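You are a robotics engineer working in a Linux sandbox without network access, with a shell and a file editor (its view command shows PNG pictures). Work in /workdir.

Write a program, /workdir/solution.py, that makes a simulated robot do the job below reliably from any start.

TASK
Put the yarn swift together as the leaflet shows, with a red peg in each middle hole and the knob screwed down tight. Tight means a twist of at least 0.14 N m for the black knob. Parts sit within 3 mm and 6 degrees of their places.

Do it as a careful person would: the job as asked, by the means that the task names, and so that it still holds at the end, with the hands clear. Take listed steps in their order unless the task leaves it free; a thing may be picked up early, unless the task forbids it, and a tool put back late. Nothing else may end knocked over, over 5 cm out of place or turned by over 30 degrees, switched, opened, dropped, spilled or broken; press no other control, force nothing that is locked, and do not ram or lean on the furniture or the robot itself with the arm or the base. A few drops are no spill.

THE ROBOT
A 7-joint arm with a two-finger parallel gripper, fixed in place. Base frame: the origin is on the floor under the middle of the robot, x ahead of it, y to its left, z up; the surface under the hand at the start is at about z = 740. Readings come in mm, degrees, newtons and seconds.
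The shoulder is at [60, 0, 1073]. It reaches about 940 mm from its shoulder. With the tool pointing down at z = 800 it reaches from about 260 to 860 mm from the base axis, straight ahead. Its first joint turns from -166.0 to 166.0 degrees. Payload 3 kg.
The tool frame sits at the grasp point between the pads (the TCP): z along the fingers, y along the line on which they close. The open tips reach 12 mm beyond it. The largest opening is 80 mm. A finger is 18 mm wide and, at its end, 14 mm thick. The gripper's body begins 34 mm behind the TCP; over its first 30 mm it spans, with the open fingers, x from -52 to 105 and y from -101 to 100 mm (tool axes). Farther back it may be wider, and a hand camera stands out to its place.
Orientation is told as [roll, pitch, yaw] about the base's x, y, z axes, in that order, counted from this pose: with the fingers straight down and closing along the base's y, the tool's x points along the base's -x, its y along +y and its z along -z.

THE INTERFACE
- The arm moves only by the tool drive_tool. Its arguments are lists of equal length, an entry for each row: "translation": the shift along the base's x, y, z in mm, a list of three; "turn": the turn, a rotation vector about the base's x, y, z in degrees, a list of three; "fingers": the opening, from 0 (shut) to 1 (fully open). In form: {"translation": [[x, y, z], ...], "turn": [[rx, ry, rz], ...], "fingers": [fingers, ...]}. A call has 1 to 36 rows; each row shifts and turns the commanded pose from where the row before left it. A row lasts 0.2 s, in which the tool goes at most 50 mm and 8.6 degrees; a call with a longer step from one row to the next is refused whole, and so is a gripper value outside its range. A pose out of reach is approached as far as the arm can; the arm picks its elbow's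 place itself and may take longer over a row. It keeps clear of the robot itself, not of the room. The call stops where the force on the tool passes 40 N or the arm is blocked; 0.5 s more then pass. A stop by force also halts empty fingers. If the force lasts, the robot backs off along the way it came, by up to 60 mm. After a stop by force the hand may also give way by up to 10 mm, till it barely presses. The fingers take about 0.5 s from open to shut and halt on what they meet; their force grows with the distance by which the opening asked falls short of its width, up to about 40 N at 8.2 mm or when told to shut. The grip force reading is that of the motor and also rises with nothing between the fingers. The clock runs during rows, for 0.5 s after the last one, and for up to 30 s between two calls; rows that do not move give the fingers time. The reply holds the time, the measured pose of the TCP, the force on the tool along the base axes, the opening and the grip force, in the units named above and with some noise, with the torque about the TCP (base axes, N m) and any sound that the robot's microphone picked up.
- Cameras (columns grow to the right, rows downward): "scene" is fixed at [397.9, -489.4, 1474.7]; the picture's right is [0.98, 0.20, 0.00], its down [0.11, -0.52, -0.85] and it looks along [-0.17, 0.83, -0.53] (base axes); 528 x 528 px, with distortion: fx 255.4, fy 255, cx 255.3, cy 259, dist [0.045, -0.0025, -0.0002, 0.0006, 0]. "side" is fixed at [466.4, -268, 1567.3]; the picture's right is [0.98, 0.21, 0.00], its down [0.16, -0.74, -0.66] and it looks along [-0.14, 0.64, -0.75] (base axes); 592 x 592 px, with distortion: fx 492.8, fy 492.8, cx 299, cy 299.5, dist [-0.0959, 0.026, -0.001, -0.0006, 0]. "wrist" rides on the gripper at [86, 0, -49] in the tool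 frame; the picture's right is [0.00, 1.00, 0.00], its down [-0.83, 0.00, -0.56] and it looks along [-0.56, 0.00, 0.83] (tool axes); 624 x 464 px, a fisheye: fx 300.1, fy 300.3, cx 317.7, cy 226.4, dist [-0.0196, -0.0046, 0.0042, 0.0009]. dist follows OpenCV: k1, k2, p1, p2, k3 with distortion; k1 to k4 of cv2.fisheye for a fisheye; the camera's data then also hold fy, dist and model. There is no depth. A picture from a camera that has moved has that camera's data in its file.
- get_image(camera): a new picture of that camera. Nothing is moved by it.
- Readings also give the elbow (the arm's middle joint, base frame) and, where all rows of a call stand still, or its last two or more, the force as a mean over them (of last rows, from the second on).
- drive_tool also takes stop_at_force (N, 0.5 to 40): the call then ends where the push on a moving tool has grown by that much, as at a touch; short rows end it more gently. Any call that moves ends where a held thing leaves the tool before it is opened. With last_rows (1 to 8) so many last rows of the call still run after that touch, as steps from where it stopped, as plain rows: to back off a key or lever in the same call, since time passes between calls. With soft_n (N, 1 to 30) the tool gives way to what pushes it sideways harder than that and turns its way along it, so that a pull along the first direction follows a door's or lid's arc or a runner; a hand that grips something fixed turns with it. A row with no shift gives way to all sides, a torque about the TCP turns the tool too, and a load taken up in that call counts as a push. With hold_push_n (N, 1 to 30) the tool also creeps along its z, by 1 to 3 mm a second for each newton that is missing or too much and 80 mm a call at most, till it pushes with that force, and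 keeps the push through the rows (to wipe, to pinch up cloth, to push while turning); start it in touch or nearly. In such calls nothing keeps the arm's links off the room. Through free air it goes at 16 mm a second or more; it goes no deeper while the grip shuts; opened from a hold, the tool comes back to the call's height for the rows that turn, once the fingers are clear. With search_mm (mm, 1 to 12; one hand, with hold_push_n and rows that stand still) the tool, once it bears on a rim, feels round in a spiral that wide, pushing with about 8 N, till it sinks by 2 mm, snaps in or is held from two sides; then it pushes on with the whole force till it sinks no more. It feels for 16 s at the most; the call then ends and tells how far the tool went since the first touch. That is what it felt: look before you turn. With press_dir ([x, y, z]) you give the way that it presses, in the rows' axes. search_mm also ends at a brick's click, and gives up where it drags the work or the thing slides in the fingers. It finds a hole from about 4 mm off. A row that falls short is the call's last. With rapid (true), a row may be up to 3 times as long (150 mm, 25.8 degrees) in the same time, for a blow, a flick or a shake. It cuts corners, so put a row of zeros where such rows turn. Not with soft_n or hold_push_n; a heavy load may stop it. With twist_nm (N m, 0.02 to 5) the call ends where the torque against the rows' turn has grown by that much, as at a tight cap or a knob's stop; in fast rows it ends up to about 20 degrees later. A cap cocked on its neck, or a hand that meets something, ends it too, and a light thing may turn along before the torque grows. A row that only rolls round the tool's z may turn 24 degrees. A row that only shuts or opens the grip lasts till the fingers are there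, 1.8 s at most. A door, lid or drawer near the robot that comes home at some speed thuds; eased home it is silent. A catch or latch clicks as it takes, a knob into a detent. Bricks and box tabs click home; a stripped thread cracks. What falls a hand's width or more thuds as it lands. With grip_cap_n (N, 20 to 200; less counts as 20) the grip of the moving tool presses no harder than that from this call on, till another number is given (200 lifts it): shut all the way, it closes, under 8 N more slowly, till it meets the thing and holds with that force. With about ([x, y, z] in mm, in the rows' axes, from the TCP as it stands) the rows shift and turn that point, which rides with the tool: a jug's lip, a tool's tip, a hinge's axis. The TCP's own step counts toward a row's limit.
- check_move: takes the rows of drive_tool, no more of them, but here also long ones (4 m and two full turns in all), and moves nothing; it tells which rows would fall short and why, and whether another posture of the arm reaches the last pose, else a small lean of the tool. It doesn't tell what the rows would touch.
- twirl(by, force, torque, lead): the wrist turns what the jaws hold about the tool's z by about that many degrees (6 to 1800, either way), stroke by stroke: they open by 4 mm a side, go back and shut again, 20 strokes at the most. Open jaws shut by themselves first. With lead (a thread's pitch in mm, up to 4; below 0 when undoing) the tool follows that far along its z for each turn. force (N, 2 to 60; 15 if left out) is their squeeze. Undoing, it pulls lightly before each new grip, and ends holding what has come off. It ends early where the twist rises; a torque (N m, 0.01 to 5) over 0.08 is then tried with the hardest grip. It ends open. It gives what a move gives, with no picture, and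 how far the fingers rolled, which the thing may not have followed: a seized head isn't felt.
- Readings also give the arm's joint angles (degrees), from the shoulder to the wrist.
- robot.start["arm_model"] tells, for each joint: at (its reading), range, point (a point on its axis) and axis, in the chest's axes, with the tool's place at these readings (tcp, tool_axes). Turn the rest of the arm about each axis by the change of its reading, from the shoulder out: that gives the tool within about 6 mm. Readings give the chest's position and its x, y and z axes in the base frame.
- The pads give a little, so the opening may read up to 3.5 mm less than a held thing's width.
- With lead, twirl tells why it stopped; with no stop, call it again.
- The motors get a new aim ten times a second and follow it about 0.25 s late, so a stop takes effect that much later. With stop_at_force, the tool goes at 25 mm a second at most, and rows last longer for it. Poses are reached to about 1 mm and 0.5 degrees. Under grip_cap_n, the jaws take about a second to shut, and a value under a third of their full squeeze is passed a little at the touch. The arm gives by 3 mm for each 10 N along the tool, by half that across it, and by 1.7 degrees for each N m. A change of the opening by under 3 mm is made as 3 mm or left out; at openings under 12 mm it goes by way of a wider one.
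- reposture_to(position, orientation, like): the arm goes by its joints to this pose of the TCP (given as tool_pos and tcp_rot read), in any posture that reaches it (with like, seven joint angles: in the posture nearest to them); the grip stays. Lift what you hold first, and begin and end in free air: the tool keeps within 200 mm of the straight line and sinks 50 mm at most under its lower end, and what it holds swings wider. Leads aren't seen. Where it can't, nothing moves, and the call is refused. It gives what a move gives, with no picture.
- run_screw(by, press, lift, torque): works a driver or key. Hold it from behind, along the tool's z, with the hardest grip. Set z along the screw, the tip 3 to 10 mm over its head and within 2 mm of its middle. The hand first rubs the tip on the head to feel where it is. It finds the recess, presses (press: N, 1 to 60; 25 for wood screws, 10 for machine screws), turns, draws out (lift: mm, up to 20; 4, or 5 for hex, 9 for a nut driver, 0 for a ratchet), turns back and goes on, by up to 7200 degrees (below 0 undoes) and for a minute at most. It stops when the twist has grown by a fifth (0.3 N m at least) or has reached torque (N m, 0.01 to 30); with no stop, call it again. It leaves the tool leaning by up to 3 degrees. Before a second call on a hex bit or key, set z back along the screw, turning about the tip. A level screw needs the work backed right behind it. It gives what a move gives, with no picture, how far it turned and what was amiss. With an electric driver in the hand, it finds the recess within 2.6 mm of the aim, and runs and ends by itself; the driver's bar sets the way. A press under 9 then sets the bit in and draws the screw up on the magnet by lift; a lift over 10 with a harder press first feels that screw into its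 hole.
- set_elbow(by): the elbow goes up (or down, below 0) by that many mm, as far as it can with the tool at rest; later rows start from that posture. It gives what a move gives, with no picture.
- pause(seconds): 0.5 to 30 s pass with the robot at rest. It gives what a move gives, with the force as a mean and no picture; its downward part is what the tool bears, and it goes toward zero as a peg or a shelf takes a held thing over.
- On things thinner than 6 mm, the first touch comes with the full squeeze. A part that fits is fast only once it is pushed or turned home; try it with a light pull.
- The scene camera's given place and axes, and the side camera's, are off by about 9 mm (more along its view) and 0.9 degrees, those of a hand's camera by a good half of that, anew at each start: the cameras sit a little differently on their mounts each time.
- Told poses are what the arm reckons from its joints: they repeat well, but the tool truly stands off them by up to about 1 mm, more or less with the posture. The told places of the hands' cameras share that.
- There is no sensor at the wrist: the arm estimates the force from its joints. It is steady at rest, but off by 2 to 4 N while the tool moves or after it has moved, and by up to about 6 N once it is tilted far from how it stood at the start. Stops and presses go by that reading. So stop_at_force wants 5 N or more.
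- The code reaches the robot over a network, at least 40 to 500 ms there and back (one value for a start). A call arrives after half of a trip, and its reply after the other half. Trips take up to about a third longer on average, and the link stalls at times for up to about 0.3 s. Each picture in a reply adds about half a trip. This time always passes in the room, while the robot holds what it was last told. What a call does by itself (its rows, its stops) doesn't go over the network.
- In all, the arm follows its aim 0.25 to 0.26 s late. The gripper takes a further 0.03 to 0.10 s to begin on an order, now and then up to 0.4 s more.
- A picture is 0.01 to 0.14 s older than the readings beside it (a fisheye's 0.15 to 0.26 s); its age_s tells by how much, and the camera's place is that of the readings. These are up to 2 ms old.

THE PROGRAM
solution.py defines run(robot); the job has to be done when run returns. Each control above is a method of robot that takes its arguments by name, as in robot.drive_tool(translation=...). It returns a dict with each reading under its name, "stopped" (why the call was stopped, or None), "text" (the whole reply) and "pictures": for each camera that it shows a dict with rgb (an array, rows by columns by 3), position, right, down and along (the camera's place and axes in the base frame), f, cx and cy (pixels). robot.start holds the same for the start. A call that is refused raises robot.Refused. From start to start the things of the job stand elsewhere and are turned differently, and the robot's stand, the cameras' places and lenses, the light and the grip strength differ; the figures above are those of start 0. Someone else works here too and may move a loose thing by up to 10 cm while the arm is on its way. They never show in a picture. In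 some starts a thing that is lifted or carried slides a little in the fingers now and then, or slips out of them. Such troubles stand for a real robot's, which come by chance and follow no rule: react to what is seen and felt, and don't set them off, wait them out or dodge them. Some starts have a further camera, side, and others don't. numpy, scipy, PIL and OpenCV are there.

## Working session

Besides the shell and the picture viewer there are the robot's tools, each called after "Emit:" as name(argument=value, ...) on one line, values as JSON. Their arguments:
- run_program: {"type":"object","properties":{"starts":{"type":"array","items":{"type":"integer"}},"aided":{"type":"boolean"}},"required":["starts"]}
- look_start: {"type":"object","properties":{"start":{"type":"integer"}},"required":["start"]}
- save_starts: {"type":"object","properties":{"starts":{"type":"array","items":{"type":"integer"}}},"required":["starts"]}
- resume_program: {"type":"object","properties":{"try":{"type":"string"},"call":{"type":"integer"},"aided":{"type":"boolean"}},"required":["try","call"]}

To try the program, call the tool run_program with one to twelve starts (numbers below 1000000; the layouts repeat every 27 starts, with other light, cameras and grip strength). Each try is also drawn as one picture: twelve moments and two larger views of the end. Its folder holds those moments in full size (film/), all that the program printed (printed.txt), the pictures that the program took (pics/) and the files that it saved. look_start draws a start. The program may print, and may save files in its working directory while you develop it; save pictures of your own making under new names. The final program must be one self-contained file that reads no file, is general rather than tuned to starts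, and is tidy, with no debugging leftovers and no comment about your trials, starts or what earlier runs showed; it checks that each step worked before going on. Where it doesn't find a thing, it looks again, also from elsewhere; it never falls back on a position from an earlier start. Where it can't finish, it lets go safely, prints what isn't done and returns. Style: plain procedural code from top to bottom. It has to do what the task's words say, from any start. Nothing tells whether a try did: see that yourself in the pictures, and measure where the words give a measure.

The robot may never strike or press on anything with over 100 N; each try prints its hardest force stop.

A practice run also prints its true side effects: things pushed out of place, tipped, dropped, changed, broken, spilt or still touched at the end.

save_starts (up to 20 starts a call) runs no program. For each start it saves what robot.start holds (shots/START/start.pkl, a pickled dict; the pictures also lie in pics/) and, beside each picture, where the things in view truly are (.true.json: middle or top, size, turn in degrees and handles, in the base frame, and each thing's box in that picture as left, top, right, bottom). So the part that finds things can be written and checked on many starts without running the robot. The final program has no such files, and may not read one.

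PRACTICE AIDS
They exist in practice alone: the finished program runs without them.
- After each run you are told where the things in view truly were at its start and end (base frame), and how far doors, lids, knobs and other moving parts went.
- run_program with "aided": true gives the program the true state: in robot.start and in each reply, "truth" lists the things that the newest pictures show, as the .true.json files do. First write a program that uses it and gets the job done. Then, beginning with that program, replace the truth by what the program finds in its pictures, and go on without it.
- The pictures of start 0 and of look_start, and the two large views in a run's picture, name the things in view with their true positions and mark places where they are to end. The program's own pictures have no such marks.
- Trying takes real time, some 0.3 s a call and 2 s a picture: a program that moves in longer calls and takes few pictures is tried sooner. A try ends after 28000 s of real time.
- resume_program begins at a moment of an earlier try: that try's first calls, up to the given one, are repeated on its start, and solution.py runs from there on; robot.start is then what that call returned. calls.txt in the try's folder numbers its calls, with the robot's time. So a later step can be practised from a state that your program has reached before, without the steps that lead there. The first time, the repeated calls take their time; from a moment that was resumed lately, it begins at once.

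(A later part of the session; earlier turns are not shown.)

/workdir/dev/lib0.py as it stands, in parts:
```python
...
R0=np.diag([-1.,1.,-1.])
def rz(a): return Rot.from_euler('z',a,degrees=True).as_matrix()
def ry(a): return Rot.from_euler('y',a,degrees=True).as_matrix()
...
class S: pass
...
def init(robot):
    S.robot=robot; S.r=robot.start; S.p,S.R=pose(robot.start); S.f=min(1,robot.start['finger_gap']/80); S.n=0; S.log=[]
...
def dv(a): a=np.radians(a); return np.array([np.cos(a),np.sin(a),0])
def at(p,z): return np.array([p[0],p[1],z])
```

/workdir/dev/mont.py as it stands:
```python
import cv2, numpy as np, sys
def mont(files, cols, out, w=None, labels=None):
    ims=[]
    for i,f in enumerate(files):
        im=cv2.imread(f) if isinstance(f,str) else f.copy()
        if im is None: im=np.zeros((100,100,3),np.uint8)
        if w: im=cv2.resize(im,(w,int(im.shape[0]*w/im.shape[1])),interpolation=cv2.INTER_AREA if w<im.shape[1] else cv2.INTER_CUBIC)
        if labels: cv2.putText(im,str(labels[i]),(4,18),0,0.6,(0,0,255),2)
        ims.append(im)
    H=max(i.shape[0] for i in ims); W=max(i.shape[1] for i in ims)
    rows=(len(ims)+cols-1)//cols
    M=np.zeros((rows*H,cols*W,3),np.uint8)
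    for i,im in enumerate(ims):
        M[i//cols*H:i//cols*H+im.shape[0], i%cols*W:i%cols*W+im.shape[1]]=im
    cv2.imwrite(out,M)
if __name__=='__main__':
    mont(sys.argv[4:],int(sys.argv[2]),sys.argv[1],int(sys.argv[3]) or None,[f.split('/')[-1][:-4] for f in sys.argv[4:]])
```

View /workdir/view/a.png

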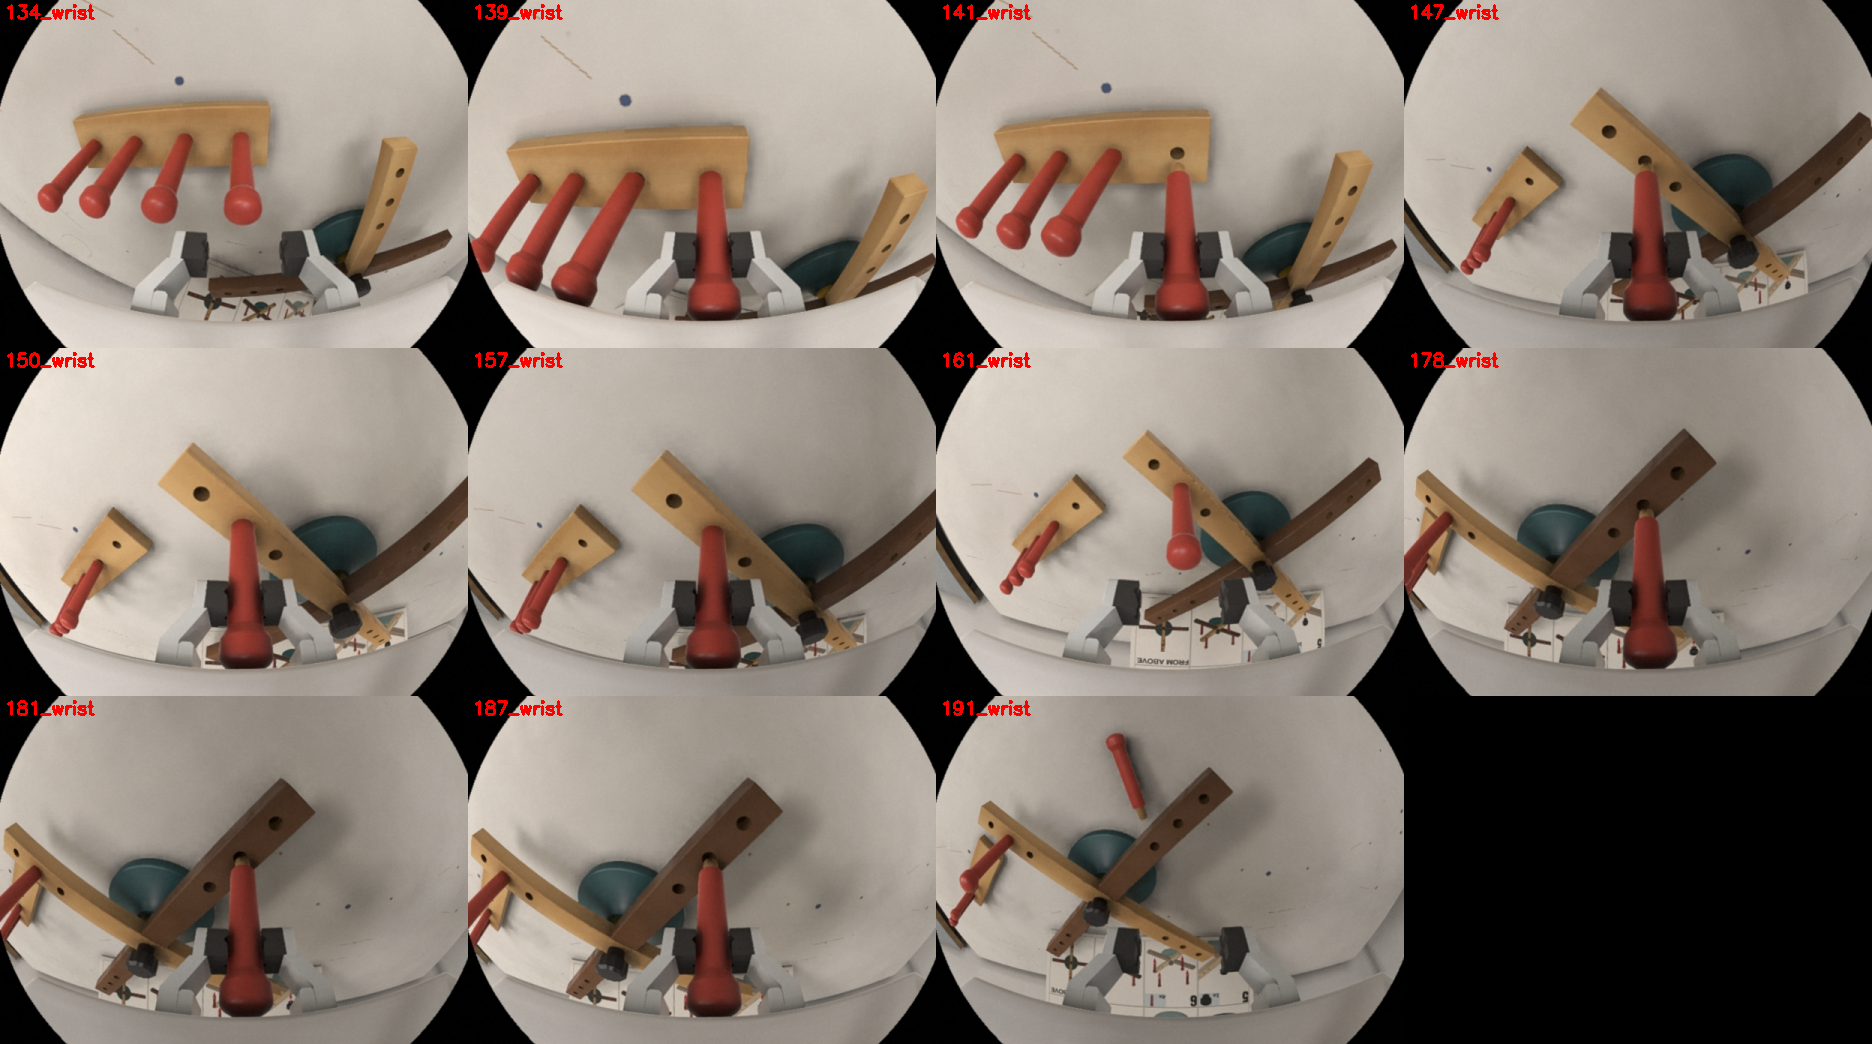

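```bash
cd /workdir; df -h . | tail -1; cat dev/lib0.py > solution.py; cat >> solution.py <<'E'
import json
def run(robot):
    init(robot)
    log=[]; known={}
    def note(r):
        for t in r['truth']:
            if t['name']!='red peg': known[t['name']]=t
    def shot(name,cam='wrist'):
        r=robot.get_image(camera=cam); note(r)
        log.append(dict(name=name,cam=cam,truth=r['truth'],pos=[float(x) for x in r['pictures'][cam]['position']],tool_pos=S.r['tool_pos'],tcp_rot=S.r['tcp_rot'],q=S.r['joint angles']))
    def azi(p): return np.degrees(np.arctan2(p[1],p[0]-60))
    cur=[0.,0.]
    def mv(p,yaw,pitch=0):
        p=np.array(p,float); p0=S.p.copy(); y0,t0=cur
        n=int(max(np.linalg.norm(p-p0)/40,np.hypot(yaw-y0,pitch-t0)/8))+1
        T=[];W=[];R=S.R
        for i in range(1,n+1):
            Rn=rz(y0+(yaw-y0)*i/n)@ry(t0+(pitch-t0)*i/n)@R0
            T.append(((p-p0)/n).tolist()); W.append(Rot.from_matrix(Rn@R.T).as_rotvec(degrees=True).tolist()); R=Rn
        for i in range(0,n,36):
            S.r=robot.drive_tool(translation=T[i:i+36],turn=W[i:i+36],fingers=[1]*len(T[i:i+36]))
            if S.r['stopped']: print(S.r['stopped'])
        S.p,S.R=p,R; cur[:]=yaw,pitch
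        print(np.round(p),round(yaw),pitch,np.round(np.array(S.r['tool_pos'])-p,1),S.r['joint angles'])
    def pol(r,a,z): return np.array([60,0,z])+dv(a)*r
    def lim(p,m):
        r=np.hypot(p[0]-60,p[1]); return pol(min(r,m),azi(p),p[2])
    note(robot.start)
    C=lambda n:np.array(known[n]['centre'])
    a0=azi(S.p); mv(pol(560,a0,1110),a0,20); shot('first')
    a=azi(C('swift foot'))
    for d in ((-35,0,35) if a0<a else (35,0,-35)):
        mv(pol(560,a+d,1110),a+d,20); shot('survey')
    shot('scene','scene')
    c=C('pale upper arm'); a=azi(c)
    mv(lim(at(c,1000),700),a)
    for d in (-90,0,90,180):
        mv(lim(at(c,900),700),a+d); shot('cal')
    mv(lim(at(c,900),700),a+90,25); shot('cal')
    mv(lim(at(c,930),700),a,25); shot('cal')
    if 'peg block' in known:
        c=C('peg block'); a=azi(c); mv(lim(at(c,930),750),a); shot('pegs')
    c=C('swift foot'); a=azi(c); mv(lim(at(c,930),720),a); shot('foot')
    mv(lim(at(c,860),760),a); shot('foot'); mv(lim(at(c,930),720),a)
    for n in ('brass collar','black knob','dark lower arm'):
        c=C(n); a=azi(c); mv(lim(at(c,860),760),a); shot(n.split()[1])
    mv(pol(560,a,1110),a,20); shot('last')
    json.dump(log,open('log.json','w'))
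E
```

```text
/dev/vda        252G  1.7G   80G   2% /
```

Emit:
run_program(starts=[0,1,2], aided=true)

```text
start 0: the program ran to its end; ended at 60 s after 37 calls; force stops 0; side effects: none; picture: runs/007_start0/film.png
truly, at the start (base frame, mm): swift foot middle [425.0, 527.0, 781.0], turned -67.0 degrees; brass collar middle [296.0, 423.0, 747.0], turned 20.0 degrees; dark lower arm middle [58.0, 621.0, 750.0], turned -28.0 degrees; pale upper arm middle [465.0, 198.0, 750.0], turned -38.0 degrees; red peg middle [563.0, 327.0, 799.0], turned -7.0 degrees; red peg middle [613.0, 321.0, 799.0], turned -7.0 degrees; red peg middle [662.0, 316.0, 799.0], turned -7.0 degrees; red peg middle [712.0, 310.0, 799.0], turned -7.0 degrees; black knob middle [286.0, 597.0, 755.0], turned -119.0 degrees; peg block middle [638.0, 319.0, 749.0], turned -7.0 degrees
truly, at the end (base frame, mm): swift foot middle [425.0, 527.0, 781.0], turned -67.0 degrees; brass collar middle [296.0, 423.0, 747.0], turned 20.0 degrees; dark lower arm middle [58.0, 621.0, 750.0], turned -28.0 degrees; pale upper arm middle [465.0, 198.0, 750.0], turned -38.0 degrees; red peg middle [563.0, 327.0, 799.0], turned -7.0 degrees; red peg middle [613.0, 321.0, 799.0], turned -7.0 degrees; red peg middle [662.0, 316.0, 799.0], turned -7.0 degrees; red peg middle [712.0, 310.0, 799.0], turned -7.0 degrees; black knob middle [286.0, 597.0, 755.0], turned -119.0 degrees
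[ 406.  440. 1110.] 52 20 [-0.4 -0.5  0.5] [51.6, 13.7, 0.2, 92.1, 0.1, 94.0, -0.3]
[ 585.  194. 1110.] 20 20 [ 0.3 -0.2  0.5] [32.0, 14.6, -13.4, 91.4, 2.6, 94.8, -2.0]
[ 379.  460. 1110.] 55 20 [ 1.8 -0.7  0.7] [54.5, 14.1, 0.8, 91.6, -0.2, 94.4, -0.1]
[  57.  560. 1110.] 90 20 [1.5 0.1 0.2] [72.5, 14.7, 20.2, 91.9, -4.2, 94.2, 3.2]
[ 465.  198. 1000.] 26 0 [-0.1  0.8 -0.2] [38.9, -11.2, -12.6, 142.3, -3.3, 48.8, 2.4]
[465. 198. 900.] -64 0 [ 0.4  0.3 -0.1] [32.8, 1.1, -6.7, 146.5, 0.5, 32.6, 89.8]
[465. 198. 900.] 26 0 [0.2 0.5 0.3] [30.4, 1.1, -4.3, 146.5, 0.4, 32.6, -0.4]
[465. 198. 900.] 116 0 [-0.1  0.6  0.3] [28.1, 0.9, -2.0, 146.9, 0.1, 32.0, -90.4]
[465. 198. 900.] 206 0 [0.  0.2 0.3] [26.1, 0.9, 0.1, 146.9, -0.3, 32.0, -179.7]
[465. 198. 900.] 116 25 [ 0.3 -0.   0.2] [28.0, 3.4, 4.3, 142.8, -38.2, 43.7, -53.2]
[465. 198. 930.] 26 25 [ 0.4 -0.2  0.5] [24.9, 9.1, 1.2, 126.5, -0.4, 69.4, 0.3]
[638. 319. 930.] 29 0 [ 0.4 -0.2 -0.2] [26.5, 28.2, 2.7, 100.5, -1.8, 51.6, 1.0]
[425. 527. 930.] 55 0 [ 0.4  0.1 -0.3] [42.7, 25.8, 13.9, 105.4, -8.0, 49.9, 5.1]
[425. 527. 860.] 55 0 [ 0.3 -0.1  0.5] [44.9, 32.2, 11.0, 106.5, -8.6, 42.1, 5.4]
[425. 527. 930.] 55 0 [ 0.5 -0.3  0. ] [43.9, 25.5, 12.4, 105.7, -6.8, 49.5, 4.3]
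[296. 423. 860.] 61 0 [0.2 0.  0.2] [44.1, 11.7, 15.9, 140.6, -6.5, 28.2, 4.6]
[286. 597. 860.] 69 0 [ 0.7  0.2 -0.2] [53.6, 32.7, 16.8, 106.7, -13.4, 42.9, 8.5]
[ 58. 621. 860.] 90 0 [ 0.1 -0.5 -0.4] [66.8, 31.5, 24.4, 111.0, -18.9, 41.5, 12.2]
[  58.  560. 1110.] 90 20 [ 0.6 -0.1 -0.9] [63.1, 16.0, 31.0, 91.9, -6.5, 94.5, 5.2]

start 1: the program ran to its end; ended at 43 s after 37 calls; force stops 0; side effects: none; picture: runs/007_start1/film.png
truly, at the start (base frame, mm): swift foot middle [454.0, 612.0, 781.0], turned -69.0 degrees; brass collar middle [282.0, 589.0, 747.0], turned 49.0 degrees; dark lower arm middle [242.0, 512.0, 750.0], turned -45.0 degrees; pale upper arm middle [556.0, 213.0, 750.0], turned 124.0 degrees; red peg middle [735.0, 339.0, 799.0], turned -26.0 degrees; red peg middle [780.0, 317.0, 799.0], turned -26.0 degrees; red peg middle [825.0, 295.0, 799.0], turned -26.0 degrees; red peg middle [869.0, 273.0, 799.0], turned -26.0 degrees; black knob middle [210.0, 439.0, 755.0], turned -176.0 degrees
truly, at the end (base frame, mm): swift foot middle [454.0, 612.0, 781.0], turned -69.0 degrees; brass collar middle [282.0, 589.0, 747.0], turned 49.0 degrees; dark lower arm middle [242.0, 512.0, 750.0], turned -45.0 degrees; pale upper arm middle [556.0, 213.0, 750.0], turned 124.0 degrees; red peg middle [735.0, 339.0, 799.0], turned -26.0 degrees; red peg middle [780.0, 317.0, 799.0], turned -26.0 degrees; red peg middle [825.0, 295.0, 799.0], turned -26.0 degrees; red peg middle [869.0, 273.0, 799.0], turned -26.0 degrees; black knob middle [210.0, 439.0, 755.0], turned -176.0 degrees
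[ 188.  545. 1110.] 77 20 [0.6 0.2 0.1] [71.8, 14.0, 5.5, 91.9, -1.1, 94.1, 0.8]
[  38.  560. 1110.] 92 20 [-0.8 -0.7 -0.6] [79.8, 14.3, 14.4, 92.0, -3.1, 94.2, 2.3]
[ 363.  471. 1110.] 57 20 [ 0.6 -0.7  0. ] [61.5, 13.7, -5.0, 92.3, 1.0, 93.8, -0.7]
[ 578.  212. 1110.] 22 20 [-0.1 -0.6  0. ] [39.2, 14.7, -19.6, 91.8, 4.3, 94.5, -3.4]
[ 556.  213. 1000.] 23 0 [ 0.2 -0.2 -0.7] [40.9, 3.6, -17.9, 125.4, 1.4, 51.2, -1.1]
[556. 213. 900.] -67 0 [ 0.2 -1.2 -0.3] [50.1, 14.8, -26.7, 129.3, 10.5, 37.7, 83.0]
[556. 213. 900.] 23 0 [-0.1 -0.5  0.1] [36.5, 13.5, -13.2, 129.3, 5.1, 37.6, -3.7]
[556. 213. 900.] 113 0 [-0.5 -0.6  0.1] [27.2, 13.2, -3.9, 129.4, 1.1, 37.5, -91.0]
[556. 213. 900.] 203 0 [-0.3 -0.4 -0.2] [14.6, 13.3, 8.5, 129.4, -3.4, 37.3, -177.8]
[556. 213. 900.] 113 25 [-0.3 -0.5  0.1] [41.2, 15.6, -12.6, 126.4, -31.1, 45.5, -60.5]
[556. 213. 930.] 23 25 [-0.4  0.2 -0.1] [39.8, 23.5, -18.3, 106.6, 6.5, 76.0, -4.7]
[753. 286. 930.] 22 0 [ 0.2 -0.6  0.5] [32.4, 46.3, -14.8, 71.2, 11.8, 64.2, -5.4]
[450. 605. 930.] 57 0 [-0.4 -0.5  0.2] [61.6, 38.7, -5.6, 83.1, 3.7, 58.4, -1.6]
[454. 612. 860.] 57 0 [-0.2 -0.8  0. ] [60.8, 45.8, -4.6, 81.6, 3.9, 52.7, -1.8]
[450. 605. 930.] 57 0 [-0.1 -1.4  0. ] [60.7, 38.5, -4.5, 83.5, 3.1, 58.2, -1.4]
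[282. 589. 860.] 69 0 [ 0.  -0.7  0.5] [70.2, 29.8, -0.9, 109.8, 1.0, 40.2, -0.6]
[210. 439. 860.] 71 0 [-0.  -1.5  0.1] [70.3, 8.6, 0.8, 144.8, -0.8, 26.7, 0.8]
[242. 512. 860.] 70 0 [ 0.4 -0.8 -0.1] [71.3, 18.7, -0.9, 128.6, 1.1, 33.1, -0.9]
[ 248.  528. 1110.] 70 20 [ 0.  -1.8  0.7] [69.2, 13.5, 1.3, 92.4, -0.2, 94.0, 0.4]

start 2: the program ran to its end; ended at 55 s after 37 calls; force stops 0; side effects: none; picture: runs/007_start2/film.png
truly, at the start (base frame, mm): swift foot middle [541.0, 521.0, 781.0], turned -130.0 degrees; brass collar middle [130.0, 499.0, 747.0], turned -17.0 degrees; dark lower arm middle [179.0, 601.0, 750.0], turned 125.0 degrees; pale upper arm middle [654.0, 132.0, 750.0], turned -50.0 degrees; red peg middle [692.0, 411.0, 799.0], turned -66.0 degrees; red peg middle [713.0, 366.0, 799.0], turned -66.0 degrees; red peg middle [733.0, 320.0, 799.0], turned -66.0 degrees; red peg middle [754.0, 275.0, 799.0], turned -66.0 degrees; black knob middle [257.0, 697.0, 755.0], turned -8.0 degrees
truly, at the end (base frame, mm): swift foot middle [541.0, 521.0, 781.0], turned -130.0 degrees; brass collar middle [130.0, 499.0, 747.0], turned -17.0 degrees; dark lower arm middle [179.0, 601.0, 750.0], turned 125.0 degrees; pale upper arm middle [654.0, 132.0, 750.0], turned -50.0 degrees; red peg middle [692.0, 411.0, 799.0], turned -66.0 degrees; red peg middle [713.0, 366.0, 799.0], turned -66.0 degrees; red peg middle [733.0, 320.0, 799.0], turned -66.0 degrees; red peg middle [754.0, 275.0, 799.0], turned -66.0 degrees; black knob middle [257.0, 697.0, 755.0], turned -8.0 degrees
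[  -0.  557. 1110.] 96 20 [ 1.1  0.3 -0.9] [89.9, 14.1, 7.0, 91.9, -1.5, 94.2, 0.9]
[ 135.  555. 1110.] 82 20 [ 0.8 -0.  -0.8] [84.4, 14.0, -2.6, 91.8, 0.6, 94.2, -0.6]
[ 440.  411. 1110.] 47 20 [ 1.  -0.8 -0.5] [64.4, 14.8, -19.7, 91.8, 4.2, 94.4, -3.3]
[ 607.  119. 1110.] 12 20 [ 1.2 -0.2 -0.7] [43.9, 17.1, -36.7, 91.4, 8.2, 94.8, -6.3]
[ 654.  132. 1000.] 13 0 [ 1.  -0.3 -0.4] [44.0, 17.3, -34.0, 110.0, 11.9, 56.2, -8.1]
[654. 132. 900.] -77 0 [ 1.  -0.1 -0.6] [53.8, 31.4, -44.1, 112.6, 29.4, 47.8, 71.0]
[654. 132. 900.] 13 0 [ 1.4 -0.5 -0.1] [39.1, 26.0, -28.1, 113.3, 17.1, 44.9, -11.6]
[654. 132. 900.] 103 0 [1.1 0.1 0.2] [25.1, 23.5, -13.1, 114.0, 7.4, 43.0, -95.0]
[654. 132. 900.] 193 0 [ 1.2  0.2 -0.1] [11.4, 23.0, 1.2, 114.0, -0.9, 42.9, -179.6]
[654. 132. 900.] 103 25 [0.8 0.  0.6] [43.3, 27.4, -27.3, 112.3, -17.5, 46.9, -71.5]
[654. 132. 930.] 13 25 [1.2 0.  0.1] [38.5, 39.3, -33.5, 86.8, 17.9, 85.3, -11.3]
[723. 343. 930.] 27 0 [1.1 0.4 0.1] [45.0, 47.9, -26.2, 71.9, 21.2, 65.1, -9.8]
[541. 521. 930.] 47 0 [ 1.5 -0.  -0.2] [64.1, 38.6, -21.4, 86.2, 15.3, 57.9, -8.4]
[541. 521. 860.] 47 0 [ 1.2 -0.   0.7] [62.4, 44.3, -18.9, 87.1, 16.8, 51.3, -9.3]
[541. 521. 930.] 47 0 [ 0.8 -0.4 -0.3] [64.1, 38.5, -21.4, 86.5, 15.4, 57.8, -8.5]
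[130. 499. 860.] 82 0 [ 0.2 -0.6 -0.7] [92.3, 13.9, -9.8, 136.9, 4.3, 29.4, -2.7]
[257. 697. 860.] 74 0 [ 0.8  0.  -0.6] [81.9, 45.9, -10.0, 82.2, 9.1, 52.9, -4.9]
[179. 601. 860.] 79 0 [ 0.9 -0.3 -0.6] [88.8, 28.0, -10.3, 113.9, 7.6, 38.3, -5.3]
[ 169.  549. 1110.] 79 20 [ 0.5 -0.  -0.8] [86.7, 13.9, -8.9, 92.2, 1.6, 93.8, -1.2]
```

```bash
cd /workdir; ls runs; python3 dev/mont.py view/a.png 4 468 $(ls runs/*_start1/pics/*wrist.png | tail -n +2 | head -16)
```

```text
003_start0
004_start0
005_start0
006_start0
007_start0
007_start1
007_start2
```

View /workdir/view/a.png

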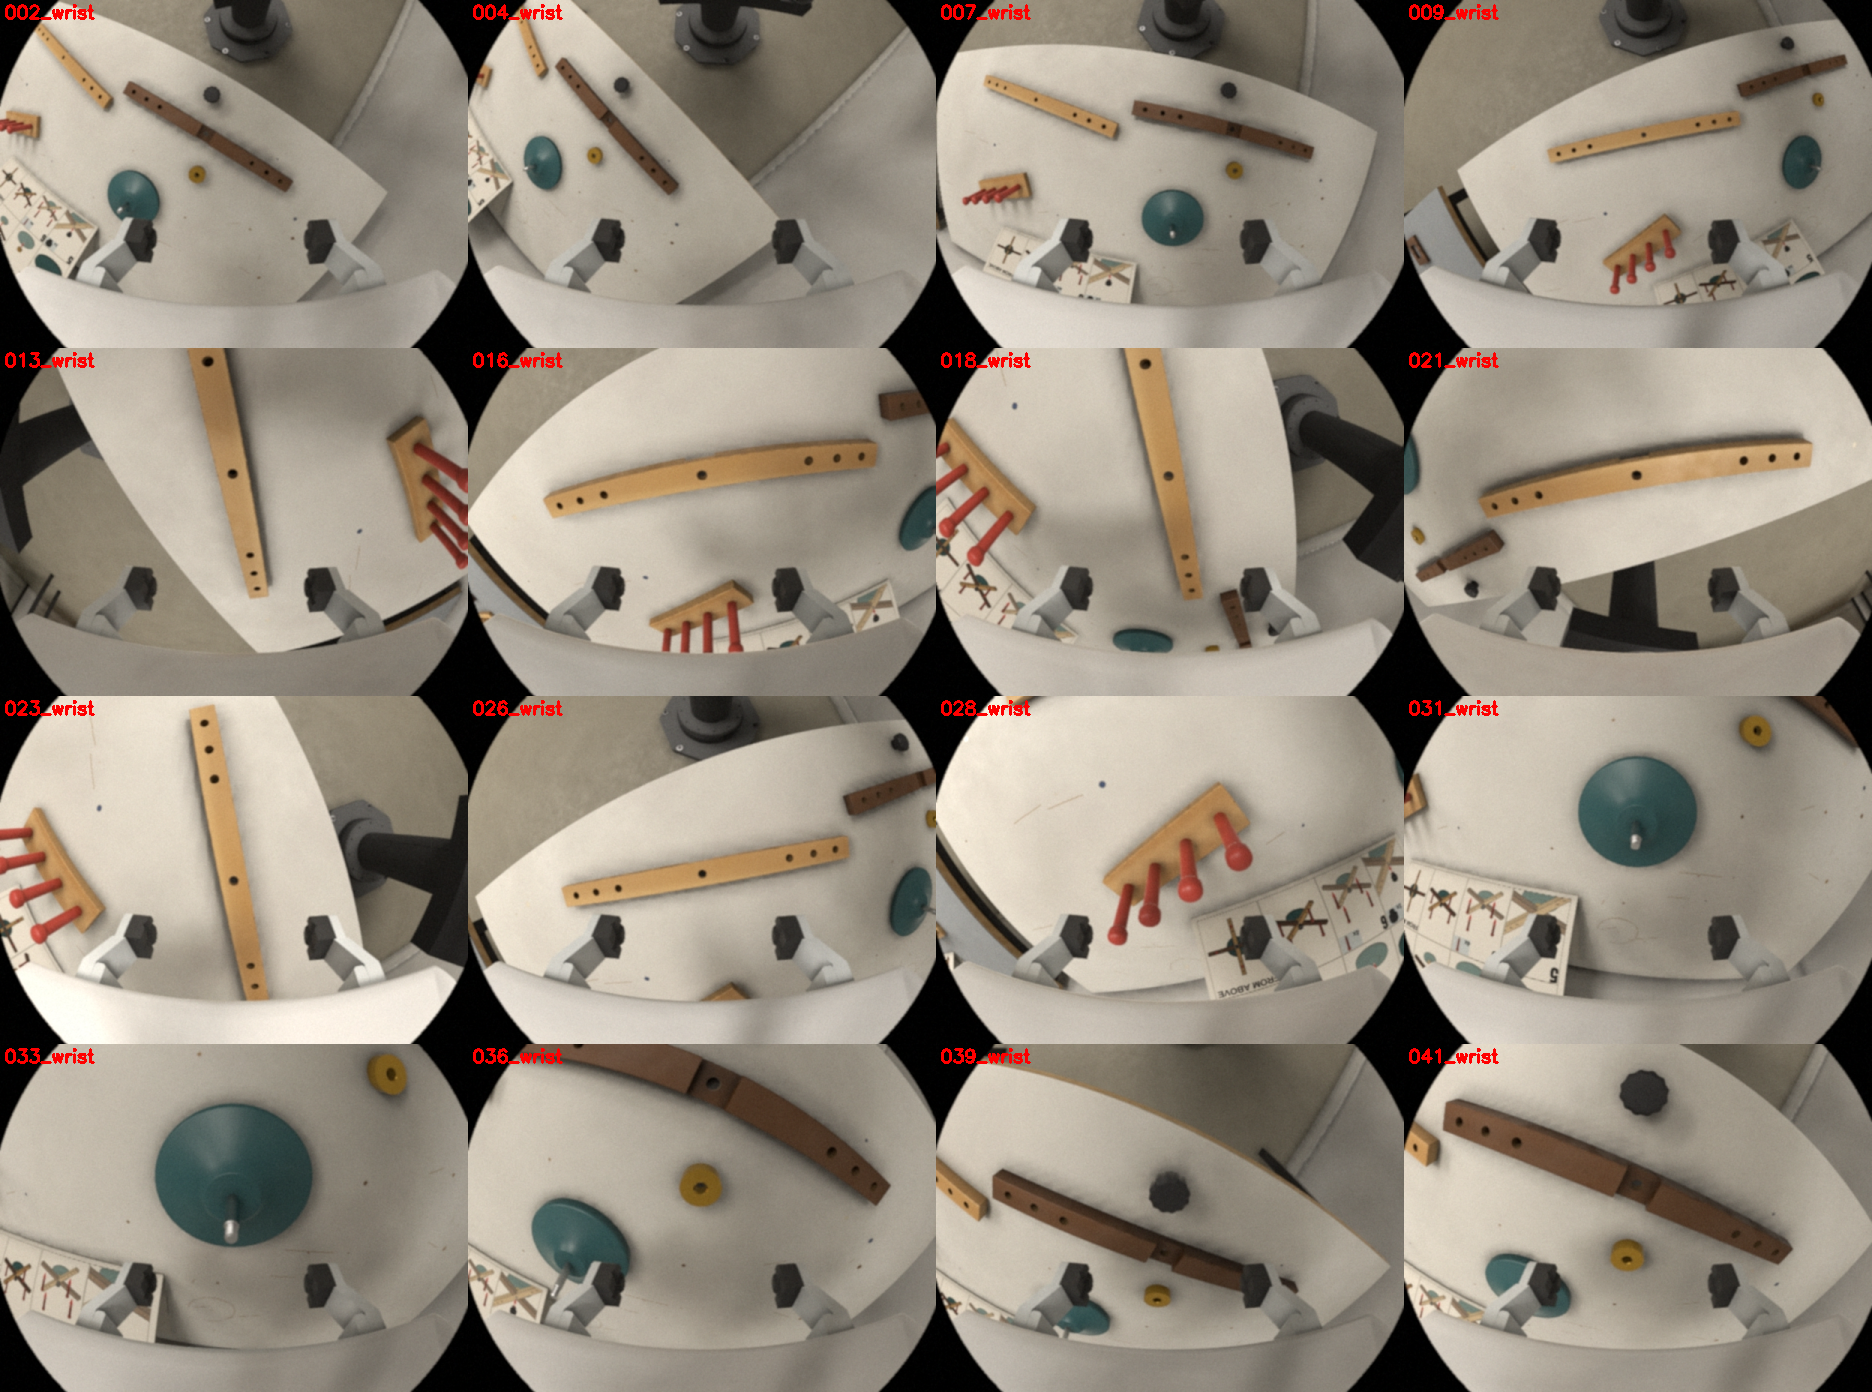

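```bash
cd /workdir; sed -i -e 's/mv(pol(560,a0,1110),a0,20)/mv(pol(470,a0,1150),a0,0)/' -e 's/mv(pol(560,a+d,1110),a+d,20)/mv(pol(470,a+d,1150),a+d,0)/' -e 's/mv(pol(560,a,1110),a,20); shot(.last.)/a=azi(C("swift foot")); mv(pol(620,a,1130),a,0); shot("last")/' -e '/print(np.round(p),round(yaw)/d' -e 's/(-35,0,35) if a0<a else (35,0,-35)/(-30,0,30) if a0<a else (30,0,-30)/' solution.py; cp solution.py dev/collect.py
```

```text
(no output)
```

Emit:
run_program(starts=[27,28,29,30,31,32,33,34,35], aided=true)

```text
start 27: the program ran to its end; ended at 50 s after 37 calls; force stops 0; side effects: none; picture: runs/008_start27/film.png
truly, at the start (base frame, mm): swift foot middle [425.0, 527.0, 781.0], turned -67.0 degrees; brass collar middle [296.0, 423.0, 747.0], turned 20.0 degrees; dark lower arm middle [58.0, 621.0, 750.0], turned -28.0 degrees; pale upper arm middle [465.0, 198.0, 750.0], turned -38.0 degrees; red peg middle [563.0, 327.0, 799.0], turned -7.0 degrees; red peg middle [613.0, 321.0, 799.0], turned -7.0 degrees; red peg middle [662.0, 316.0, 799.0], turned -7.0 degrees; red peg middle [712.0, 310.0, 799.0], turned -7.0 degrees; black knob middle [286.0, 597.0, 755.0], turned -119.0 degrees; peg block middle [638.0, 319.0, 749.0], turned -7.0 degrees; leaflet middle [579.0, 729.0, 873.0], turned -46.0 degrees
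truly, at the end (base frame, mm): swift foot middle [425.0, 527.0, 781.0], turned -67.0 degrees; brass collar middle [296.0, 423.0, 747.0], turned 20.0 degrees; dark lower arm middle [58.0, 621.0, 750.0], turned -28.0 degrees; pale upper arm middle [465.0, 198.0, 750.0], turned -38.0 degrees; red peg middle [563.0, 327.0, 799.0], turned -7.0 degrees; red peg middle [613.0, 321.0, 799.0], turned -7.0 degrees; red peg middle [662.0, 316.0, 799.0], turned -7.0 degrees; red peg middle [712.0, 310.0, 799.0], turned -7.0 degrees; black knob middle [286.0, 597.0, 755.0], turned -119.0 degrees; leaflet middle [579.0, 729.0, 873.0], turned -46.0 degrees

start 28: the program ran to its end; ended at 63 s after 37 calls; force stops 0; side effects: none; picture: runs/008_start28/film.png
truly, at the start (base frame, mm): swift foot middle [454.0, 612.0, 781.0], turned -69.0 degrees; brass collar middle [282.0, 589.0, 747.0], turned 49.0 degrees; dark lower arm middle [242.0, 512.0, 750.0], turned -45.0 degrees; pale upper arm middle [556.0, 213.0, 750.0], turned 124.0 degrees; red peg middle [735.0, 339.0, 799.0], turned -26.0 degrees; red peg middle [780.0, 317.0, 799.0], turned -26.0 degrees; red peg middle [825.0, 295.0, 799.0], turned -26.0 degrees; red peg middle [869.0, 272.0, 799.0], turned -26.0 degrees; black knob middle [210.0, 439.0, 755.0], turned -176.0 degrees
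truly, at the end (base frame, mm): swift foot middle [454.0, 612.0, 781.0], turned -69.0 degrees; brass collar middle [282.0, 589.0, 747.0], turned 49.0 degrees; dark lower arm middle [242.0, 512.0, 750.0], turned -45.0 degrees; pale upper arm middle [556.0, 213.0, 750.0], turned 124.0 degrees; red peg middle [735.0, 339.0, 799.0], turned -26.0 degrees; red peg middle [780.0, 317.0, 799.0], turned -26.0 degrees; red peg middle [825.0, 295.0, 799.0], turned -26.0 degrees; red peg middle [869.0, 272.0, 799.0], turned -26.0 degrees; black knob middle [210.0, 439.0, 755.0], turned -176.0 degrees

start 29: the program ran to its end; ended at 47 s after 37 calls; force stops 0; side effects: none; picture: runs/008_start29/film.png
truly, at the start (base frame, mm): swift foot middle [541.0, 521.0, 781.0], turned -130.0 degrees; brass collar middle [130.0, 499.0, 747.0], turned -17.0 degrees; dark lower arm middle [179.0, 601.0, 750.0], turned 125.0 degrees; pale upper arm middle [654.0, 131.0, 750.0], turned -50.0 degrees; red peg middle [692.0, 411.0, 799.0], turned -66.0 degrees; red peg middle [713.0, 365.0, 799.0], turned -66.0 degrees; red peg middle [734.0, 320.0, 799.0], turned -66.0 degrees; red peg middle [754.0, 274.0, 799.0], turned -66.0 degrees; black knob middle [257.0, 697.0, 755.0], turned -8.0 degrees
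truly, at the end (base frame, mm): swift foot middle [541.0, 521.0, 781.0], turned -130.0 degrees; brass collar middle [130.0, 499.0, 747.0], turned -17.0 degrees; dark lower arm middle [179.0, 601.0, 750.0], turned 125.0 degrees; pale upper arm middle [654.0, 131.0, 750.0], turned -50.0 degrees; red peg middle [692.0, 411.0, 799.0], turned -66.0 degrees; red peg middle [713.0, 365.0, 799.0], turned -66.0 degrees; red peg middle [734.0, 320.0, 799.0], turned -66.0 degrees; red peg middle [754.0, 274.0, 799.0], turned -66.0 degrees; black knob middle [257.0, 697.0, 755.0], turned -8.0 degrees; leaflet middle [675.0, 718.0, 873.0], turned -40.0 degrees

start 30: the program ran to its end; ended at 47 s after 37 calls; force stops 0; side effects: none; picture: runs/008_start30/film.png
truly, at the start (base frame, mm): swift foot middle [463.0, 571.0, 781.0], turned 61.0 degrees; brass collar middle [384.0, 365.0, 747.0], turned -79.0 degrees; dark lower arm middle [302.0, 327.0, 750.0], turned -51.0 degrees; pale upper arm middle [666.0, 79.0, 750.0], turned 118.0 degrees; red peg middle [772.0, 301.0, 799.0], turned -63.0 degrees; red peg middle [794.0, 256.0, 799.0], turned -63.0 degrees; red peg middle [817.0, 212.0, 799.0], turned -63.0 degrees; red peg middle [840.0, 167.0, 799.0], turned -63.0 degrees; black knob middle [302.0, 504.0, 755.0], turned 178.0 degrees
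truly, at the end (base frame, mm): swift foot middle [463.0, 571.0, 781.0], turned 61.0 degrees; brass collar middle [384.0, 365.0, 747.0], turned -79.0 degrees; dark lower arm middle [302.0, 327.0, 750.0], turned -51.0 degrees; pale upper arm middle [666.0, 79.0, 750.0], turned 118.0 degrees; red peg middle [772.0, 301.0, 799.0], turned -63.0 degrees; red peg middle [794.0, 256.0, 799.0], turned -63.0 degrees; red peg middle [817.0, 212.0, 799.0], turned -63.0 degrees; red peg middle [840.0, 167.0, 799.0], turned -63.0 degrees; black knob middle [302.0, 504.0, 755.0], turned 178.0 degrees

start 31: the program ran to its end; ended at 58 s after 37 calls; force stops 0; side effects: none; picture: runs/008_start31/film.png
truly, at the start (base frame, mm): swift foot middle [462.0, 454.0, 781.0], turned 156.0 degrees; brass collar middle [235.0, 381.0, 747.0], turned 147.0 degrees; dark lower arm middle [245.0, 466.0, 750.0], turned -47.0 degrees; pale upper arm middle [590.0, 135.0, 750.0], turned -59.0 degrees; red peg middle [659.0, 401.0, 799.0], turned -53.0 degrees; red peg middle [689.0, 361.0, 799.0], turned -53.0 degrees; red peg middle [720.0, 321.0, 799.0], turned -53.0 degrees; red peg middle [750.0, 281.0, 799.0], turned -53.0 degrees; black knob middle [307.0, 743.0, 755.0], turned -3.0 degrees; peg block middle [705.0, 341.0, 749.0], turned -53.0 degrees
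truly, at the end (base frame, mm): swift foot middle [462.0, 454.0, 781.0], turned 156.0 degrees; brass collar middle [235.0, 381.0, 747.0], turned 147.0 degrees; dark lower arm middle [245.0, 466.0, 750.0], turned -47.0 degrees; pale upper arm middle [590.0, 135.0, 750.0], turned -59.0 degrees; red peg middle [659.0, 401.0, 799.0], turned -53.0 degrees; red peg middle [689.0, 361.0, 799.0], turned -53.0 degrees; red peg middle [720.0, 321.0, 799.0], turned -53.0 degrees; red peg middle [750.0, 281.0, 799.0], turned -53.0 degrees; black knob middle [307.0, 743.0, 755.0], turned -3.0 degrees; leaflet middle [749.0, 619.0, 873.0], turned -55.0 degrees

start 32: the program ran to its end; ended at 57 s after 37 calls; force stops 0; side effects: none; picture: runs/008_start32/film.png
truly, at the start (base frame, mm): swift foot middle [514.0, 620.0, 781.0], turned 22.0 degrees; brass collar middle [358.0, 455.0, 747.0], turned 55.0 degrees; dark lower arm middle [251.0, 472.0, 750.0], turned -46.0 degrees; pale upper arm middle [703.0, 177.0, 750.0], turned 134.0 degrees; red peg middle [793.0, 284.0, 799.0], turned -61.0 degrees; red peg middle [817.0, 240.0, 799.0], turned -61.0 degrees; red peg middle [841.0, 197.0, 799.0], turned -61.0 degrees; red peg middle [865.0, 153.0, 799.0], turned -61.0 degrees; black knob middle [469.0, 343.0, 755.0], turned 130.0 degrees
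truly, at the end (base frame, mm): swift foot middle [514.0, 620.0, 781.0], turned 22.0 degrees; brass collar middle [358.0, 455.0, 747.0], turned 55.0 degrees; dark lower arm middle [251.0, 472.0, 750.0], turned -46.0 degrees; pale upper arm middle [703.0, 177.0, 750.0], turned 134.0 degrees; red peg middle [793.0, 284.0, 799.0], turned -61.0 degrees; red peg middle [817.0, 240.0, 799.0], turned -61.0 degrees; red peg middle [841.0, 197.0, 799.0], turned -61.0 degrees; red peg middle [865.0, 153.0, 799.0], turned -61.0 degrees; black knob middle [469.0, 343.0, 755.0], turned 130.0 degrees

start 33: the program ran to its end; ended at 46 s after 37 calls; force stops 0; side effects: none; picture: runs/008_start33/film.png
truly, at the start (base frame, mm): swift foot middle [576.0, 374.0, 781.0], turned 66.0 degrees; brass collar middle [476.0, 528.0, 747.0], turned -139.0 degrees; dark lower arm middle [387.0, 697.0, 750.0], turned 41.0 degrees; pale upper arm middle [593.0, 84.0, 750.0], turned -47.0 degrees; red peg middle [684.0, 212.0, 799.0], turned -55.0 degrees; red peg middle [713.0, 171.0, 799.0], turned -55.0 degrees; red peg middle [742.0, 130.0, 799.0], turned -55.0 degrees; red peg middle [770.0, 89.0, 799.0], turned -55.0 degrees; black knob middle [326.0, 358.0, 755.0], turned 15.0 degrees; peg block middle [727.0, 151.0, 749.0], turned -55.0 degrees
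truly, at the end (base frame, mm): swift foot middle [576.0, 374.0, 781.0], turned 66.0 degrees; brass collar middle [476.0, 528.0, 747.0], turned -139.0 degrees; dark lower arm middle [387.0, 697.0, 750.0], turned 41.0 degrees; pale upper arm middle [593.0, 84.0, 750.0], turned -47.0 degrees; red peg middle [684.0, 212.0, 799.0], turned -55.0 degrees; red peg middle [713.0, 171.0, 799.0], turned -55.0 degrees; red peg middle [742.0, 130.0, 799.0], turned -55.0 degrees; red peg middle [770.0, 89.0, 799.0], turned -55.0 degrees; black knob middle [326.0, 358.0, 755.0], turned 15.0 degrees; leaflet middle [726.0, 582.0, 873.0], turned -36.0 degrees

start 34: the program ran to its end; ended at 50 s after 37 calls; force stops 0; side effects: none; picture: runs/008_start34/film.png
truly, at the start (base frame, mm): swift foot middle [811.0, -19.0, 781.0], turned 108.0 degrees; brass collar middle [651.0, 85.0, 747.0], turned 20.0 degrees; dark lower arm middle [580.0, 151.0, 750.0], turned -93.0 degrees; pale upper arm middle [512.0, -188.0, 750.0], turned -90.0 degrees; red peg middle [581.0, -258.0, 799.0], turned -86.0 degrees; red peg middle [584.0, -308.0, 799.0], turned -86.0 degrees; red peg middle [587.0, -358.0, 799.0], turned -86.0 degrees; red peg middle [591.0, -408.0, 799.0], turned -86.0 degrees; black knob middle [893.0, 263.0, 755.0], turned -30.0 degrees; peg block middle [586.0, -333.0, 749.0], turned -86.0 degrees
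truly, at the end (base frame, mm): swift foot middle [811.0, -19.0, 781.0], turned 108.0 degrees; brass collar middle [651.0, 85.0, 747.0], turned 20.0 degrees; dark lower arm middle [580.0, 151.0, 750.0], turned -93.0 degrees; pale upper arm middle [512.0, -188.0, 750.0], turned -90.0 degrees; red peg middle [581.0, -258.0, 799.0], turned -86.0 degrees; red peg middle [584.0, -308.0, 799.0], turned -86.0 degrees; red peg middle [587.0, -358.0, 799.0], turned -86.0 degrees; red peg middle [591.0, -408.0, 799.0], turned -86.0 degrees; black knob middle [893.0, 263.0, 755.0], turned -30.0 degrees

start 35: the program ran to its end; ended at 57 s after 37 calls; force stops 0; side effects: none; picture: runs/008_start35/film.png
truly, at the start (base frame, mm): swift foot middle [469.0, 498.0, 781.0], turned -157.0 degrees; brass collar middle [393.0, 606.0, 747.0], turned 28.0 degrees; dark lower arm middle [349.0, 694.0, 750.0], turned -135.0 degrees; pale upper arm middle [542.0, 137.0, 750.0], turned -60.0 degrees; red peg middle [677.0, 186.0, 799.0], turned -14.0 degrees; red peg middle [726.0, 174.0, 799.0], turned -14.0 degrees; red peg middle [774.0, 162.0, 799.0], turned -14.0 degrees; red peg middle [823.0, 149.0, 799.0], turned -14.0 degrees; black knob middle [296.0, 403.0, 755.0], turned 40.0 degrees; peg block middle [750.0, 168.0, 749.0], turned -14.0 degrees
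truly, at the end (base frame, mm): swift foot middle [469.0, 498.0, 781.0], turned -157.0 degrees; brass collar middle [393.0, 606.0, 747.0], turned 28.0 degrees; dark lower arm middle [349.0, 694.0, 750.0], turned -135.0 degrees; pale upper arm middle [542.0, 137.0, 750.0], turned -60.0 degrees; red peg middle [677.0, 186.0, 799.0], turned -14.0 degrees; red peg middle [726.0, 174.0, 799.0], turned -14.0 degrees; red peg middle [774.0, 162.0, 799.0], turned -14.0 degrees; red peg middle [823.0, 149.0, 799.0], turned -14.0 degrees; black knob middle [296.0, 403.0, 755.0], turned 40.0 degrees; leaflet middle [735.0, 628.0, 873.0], turned -33.0 degrees
```

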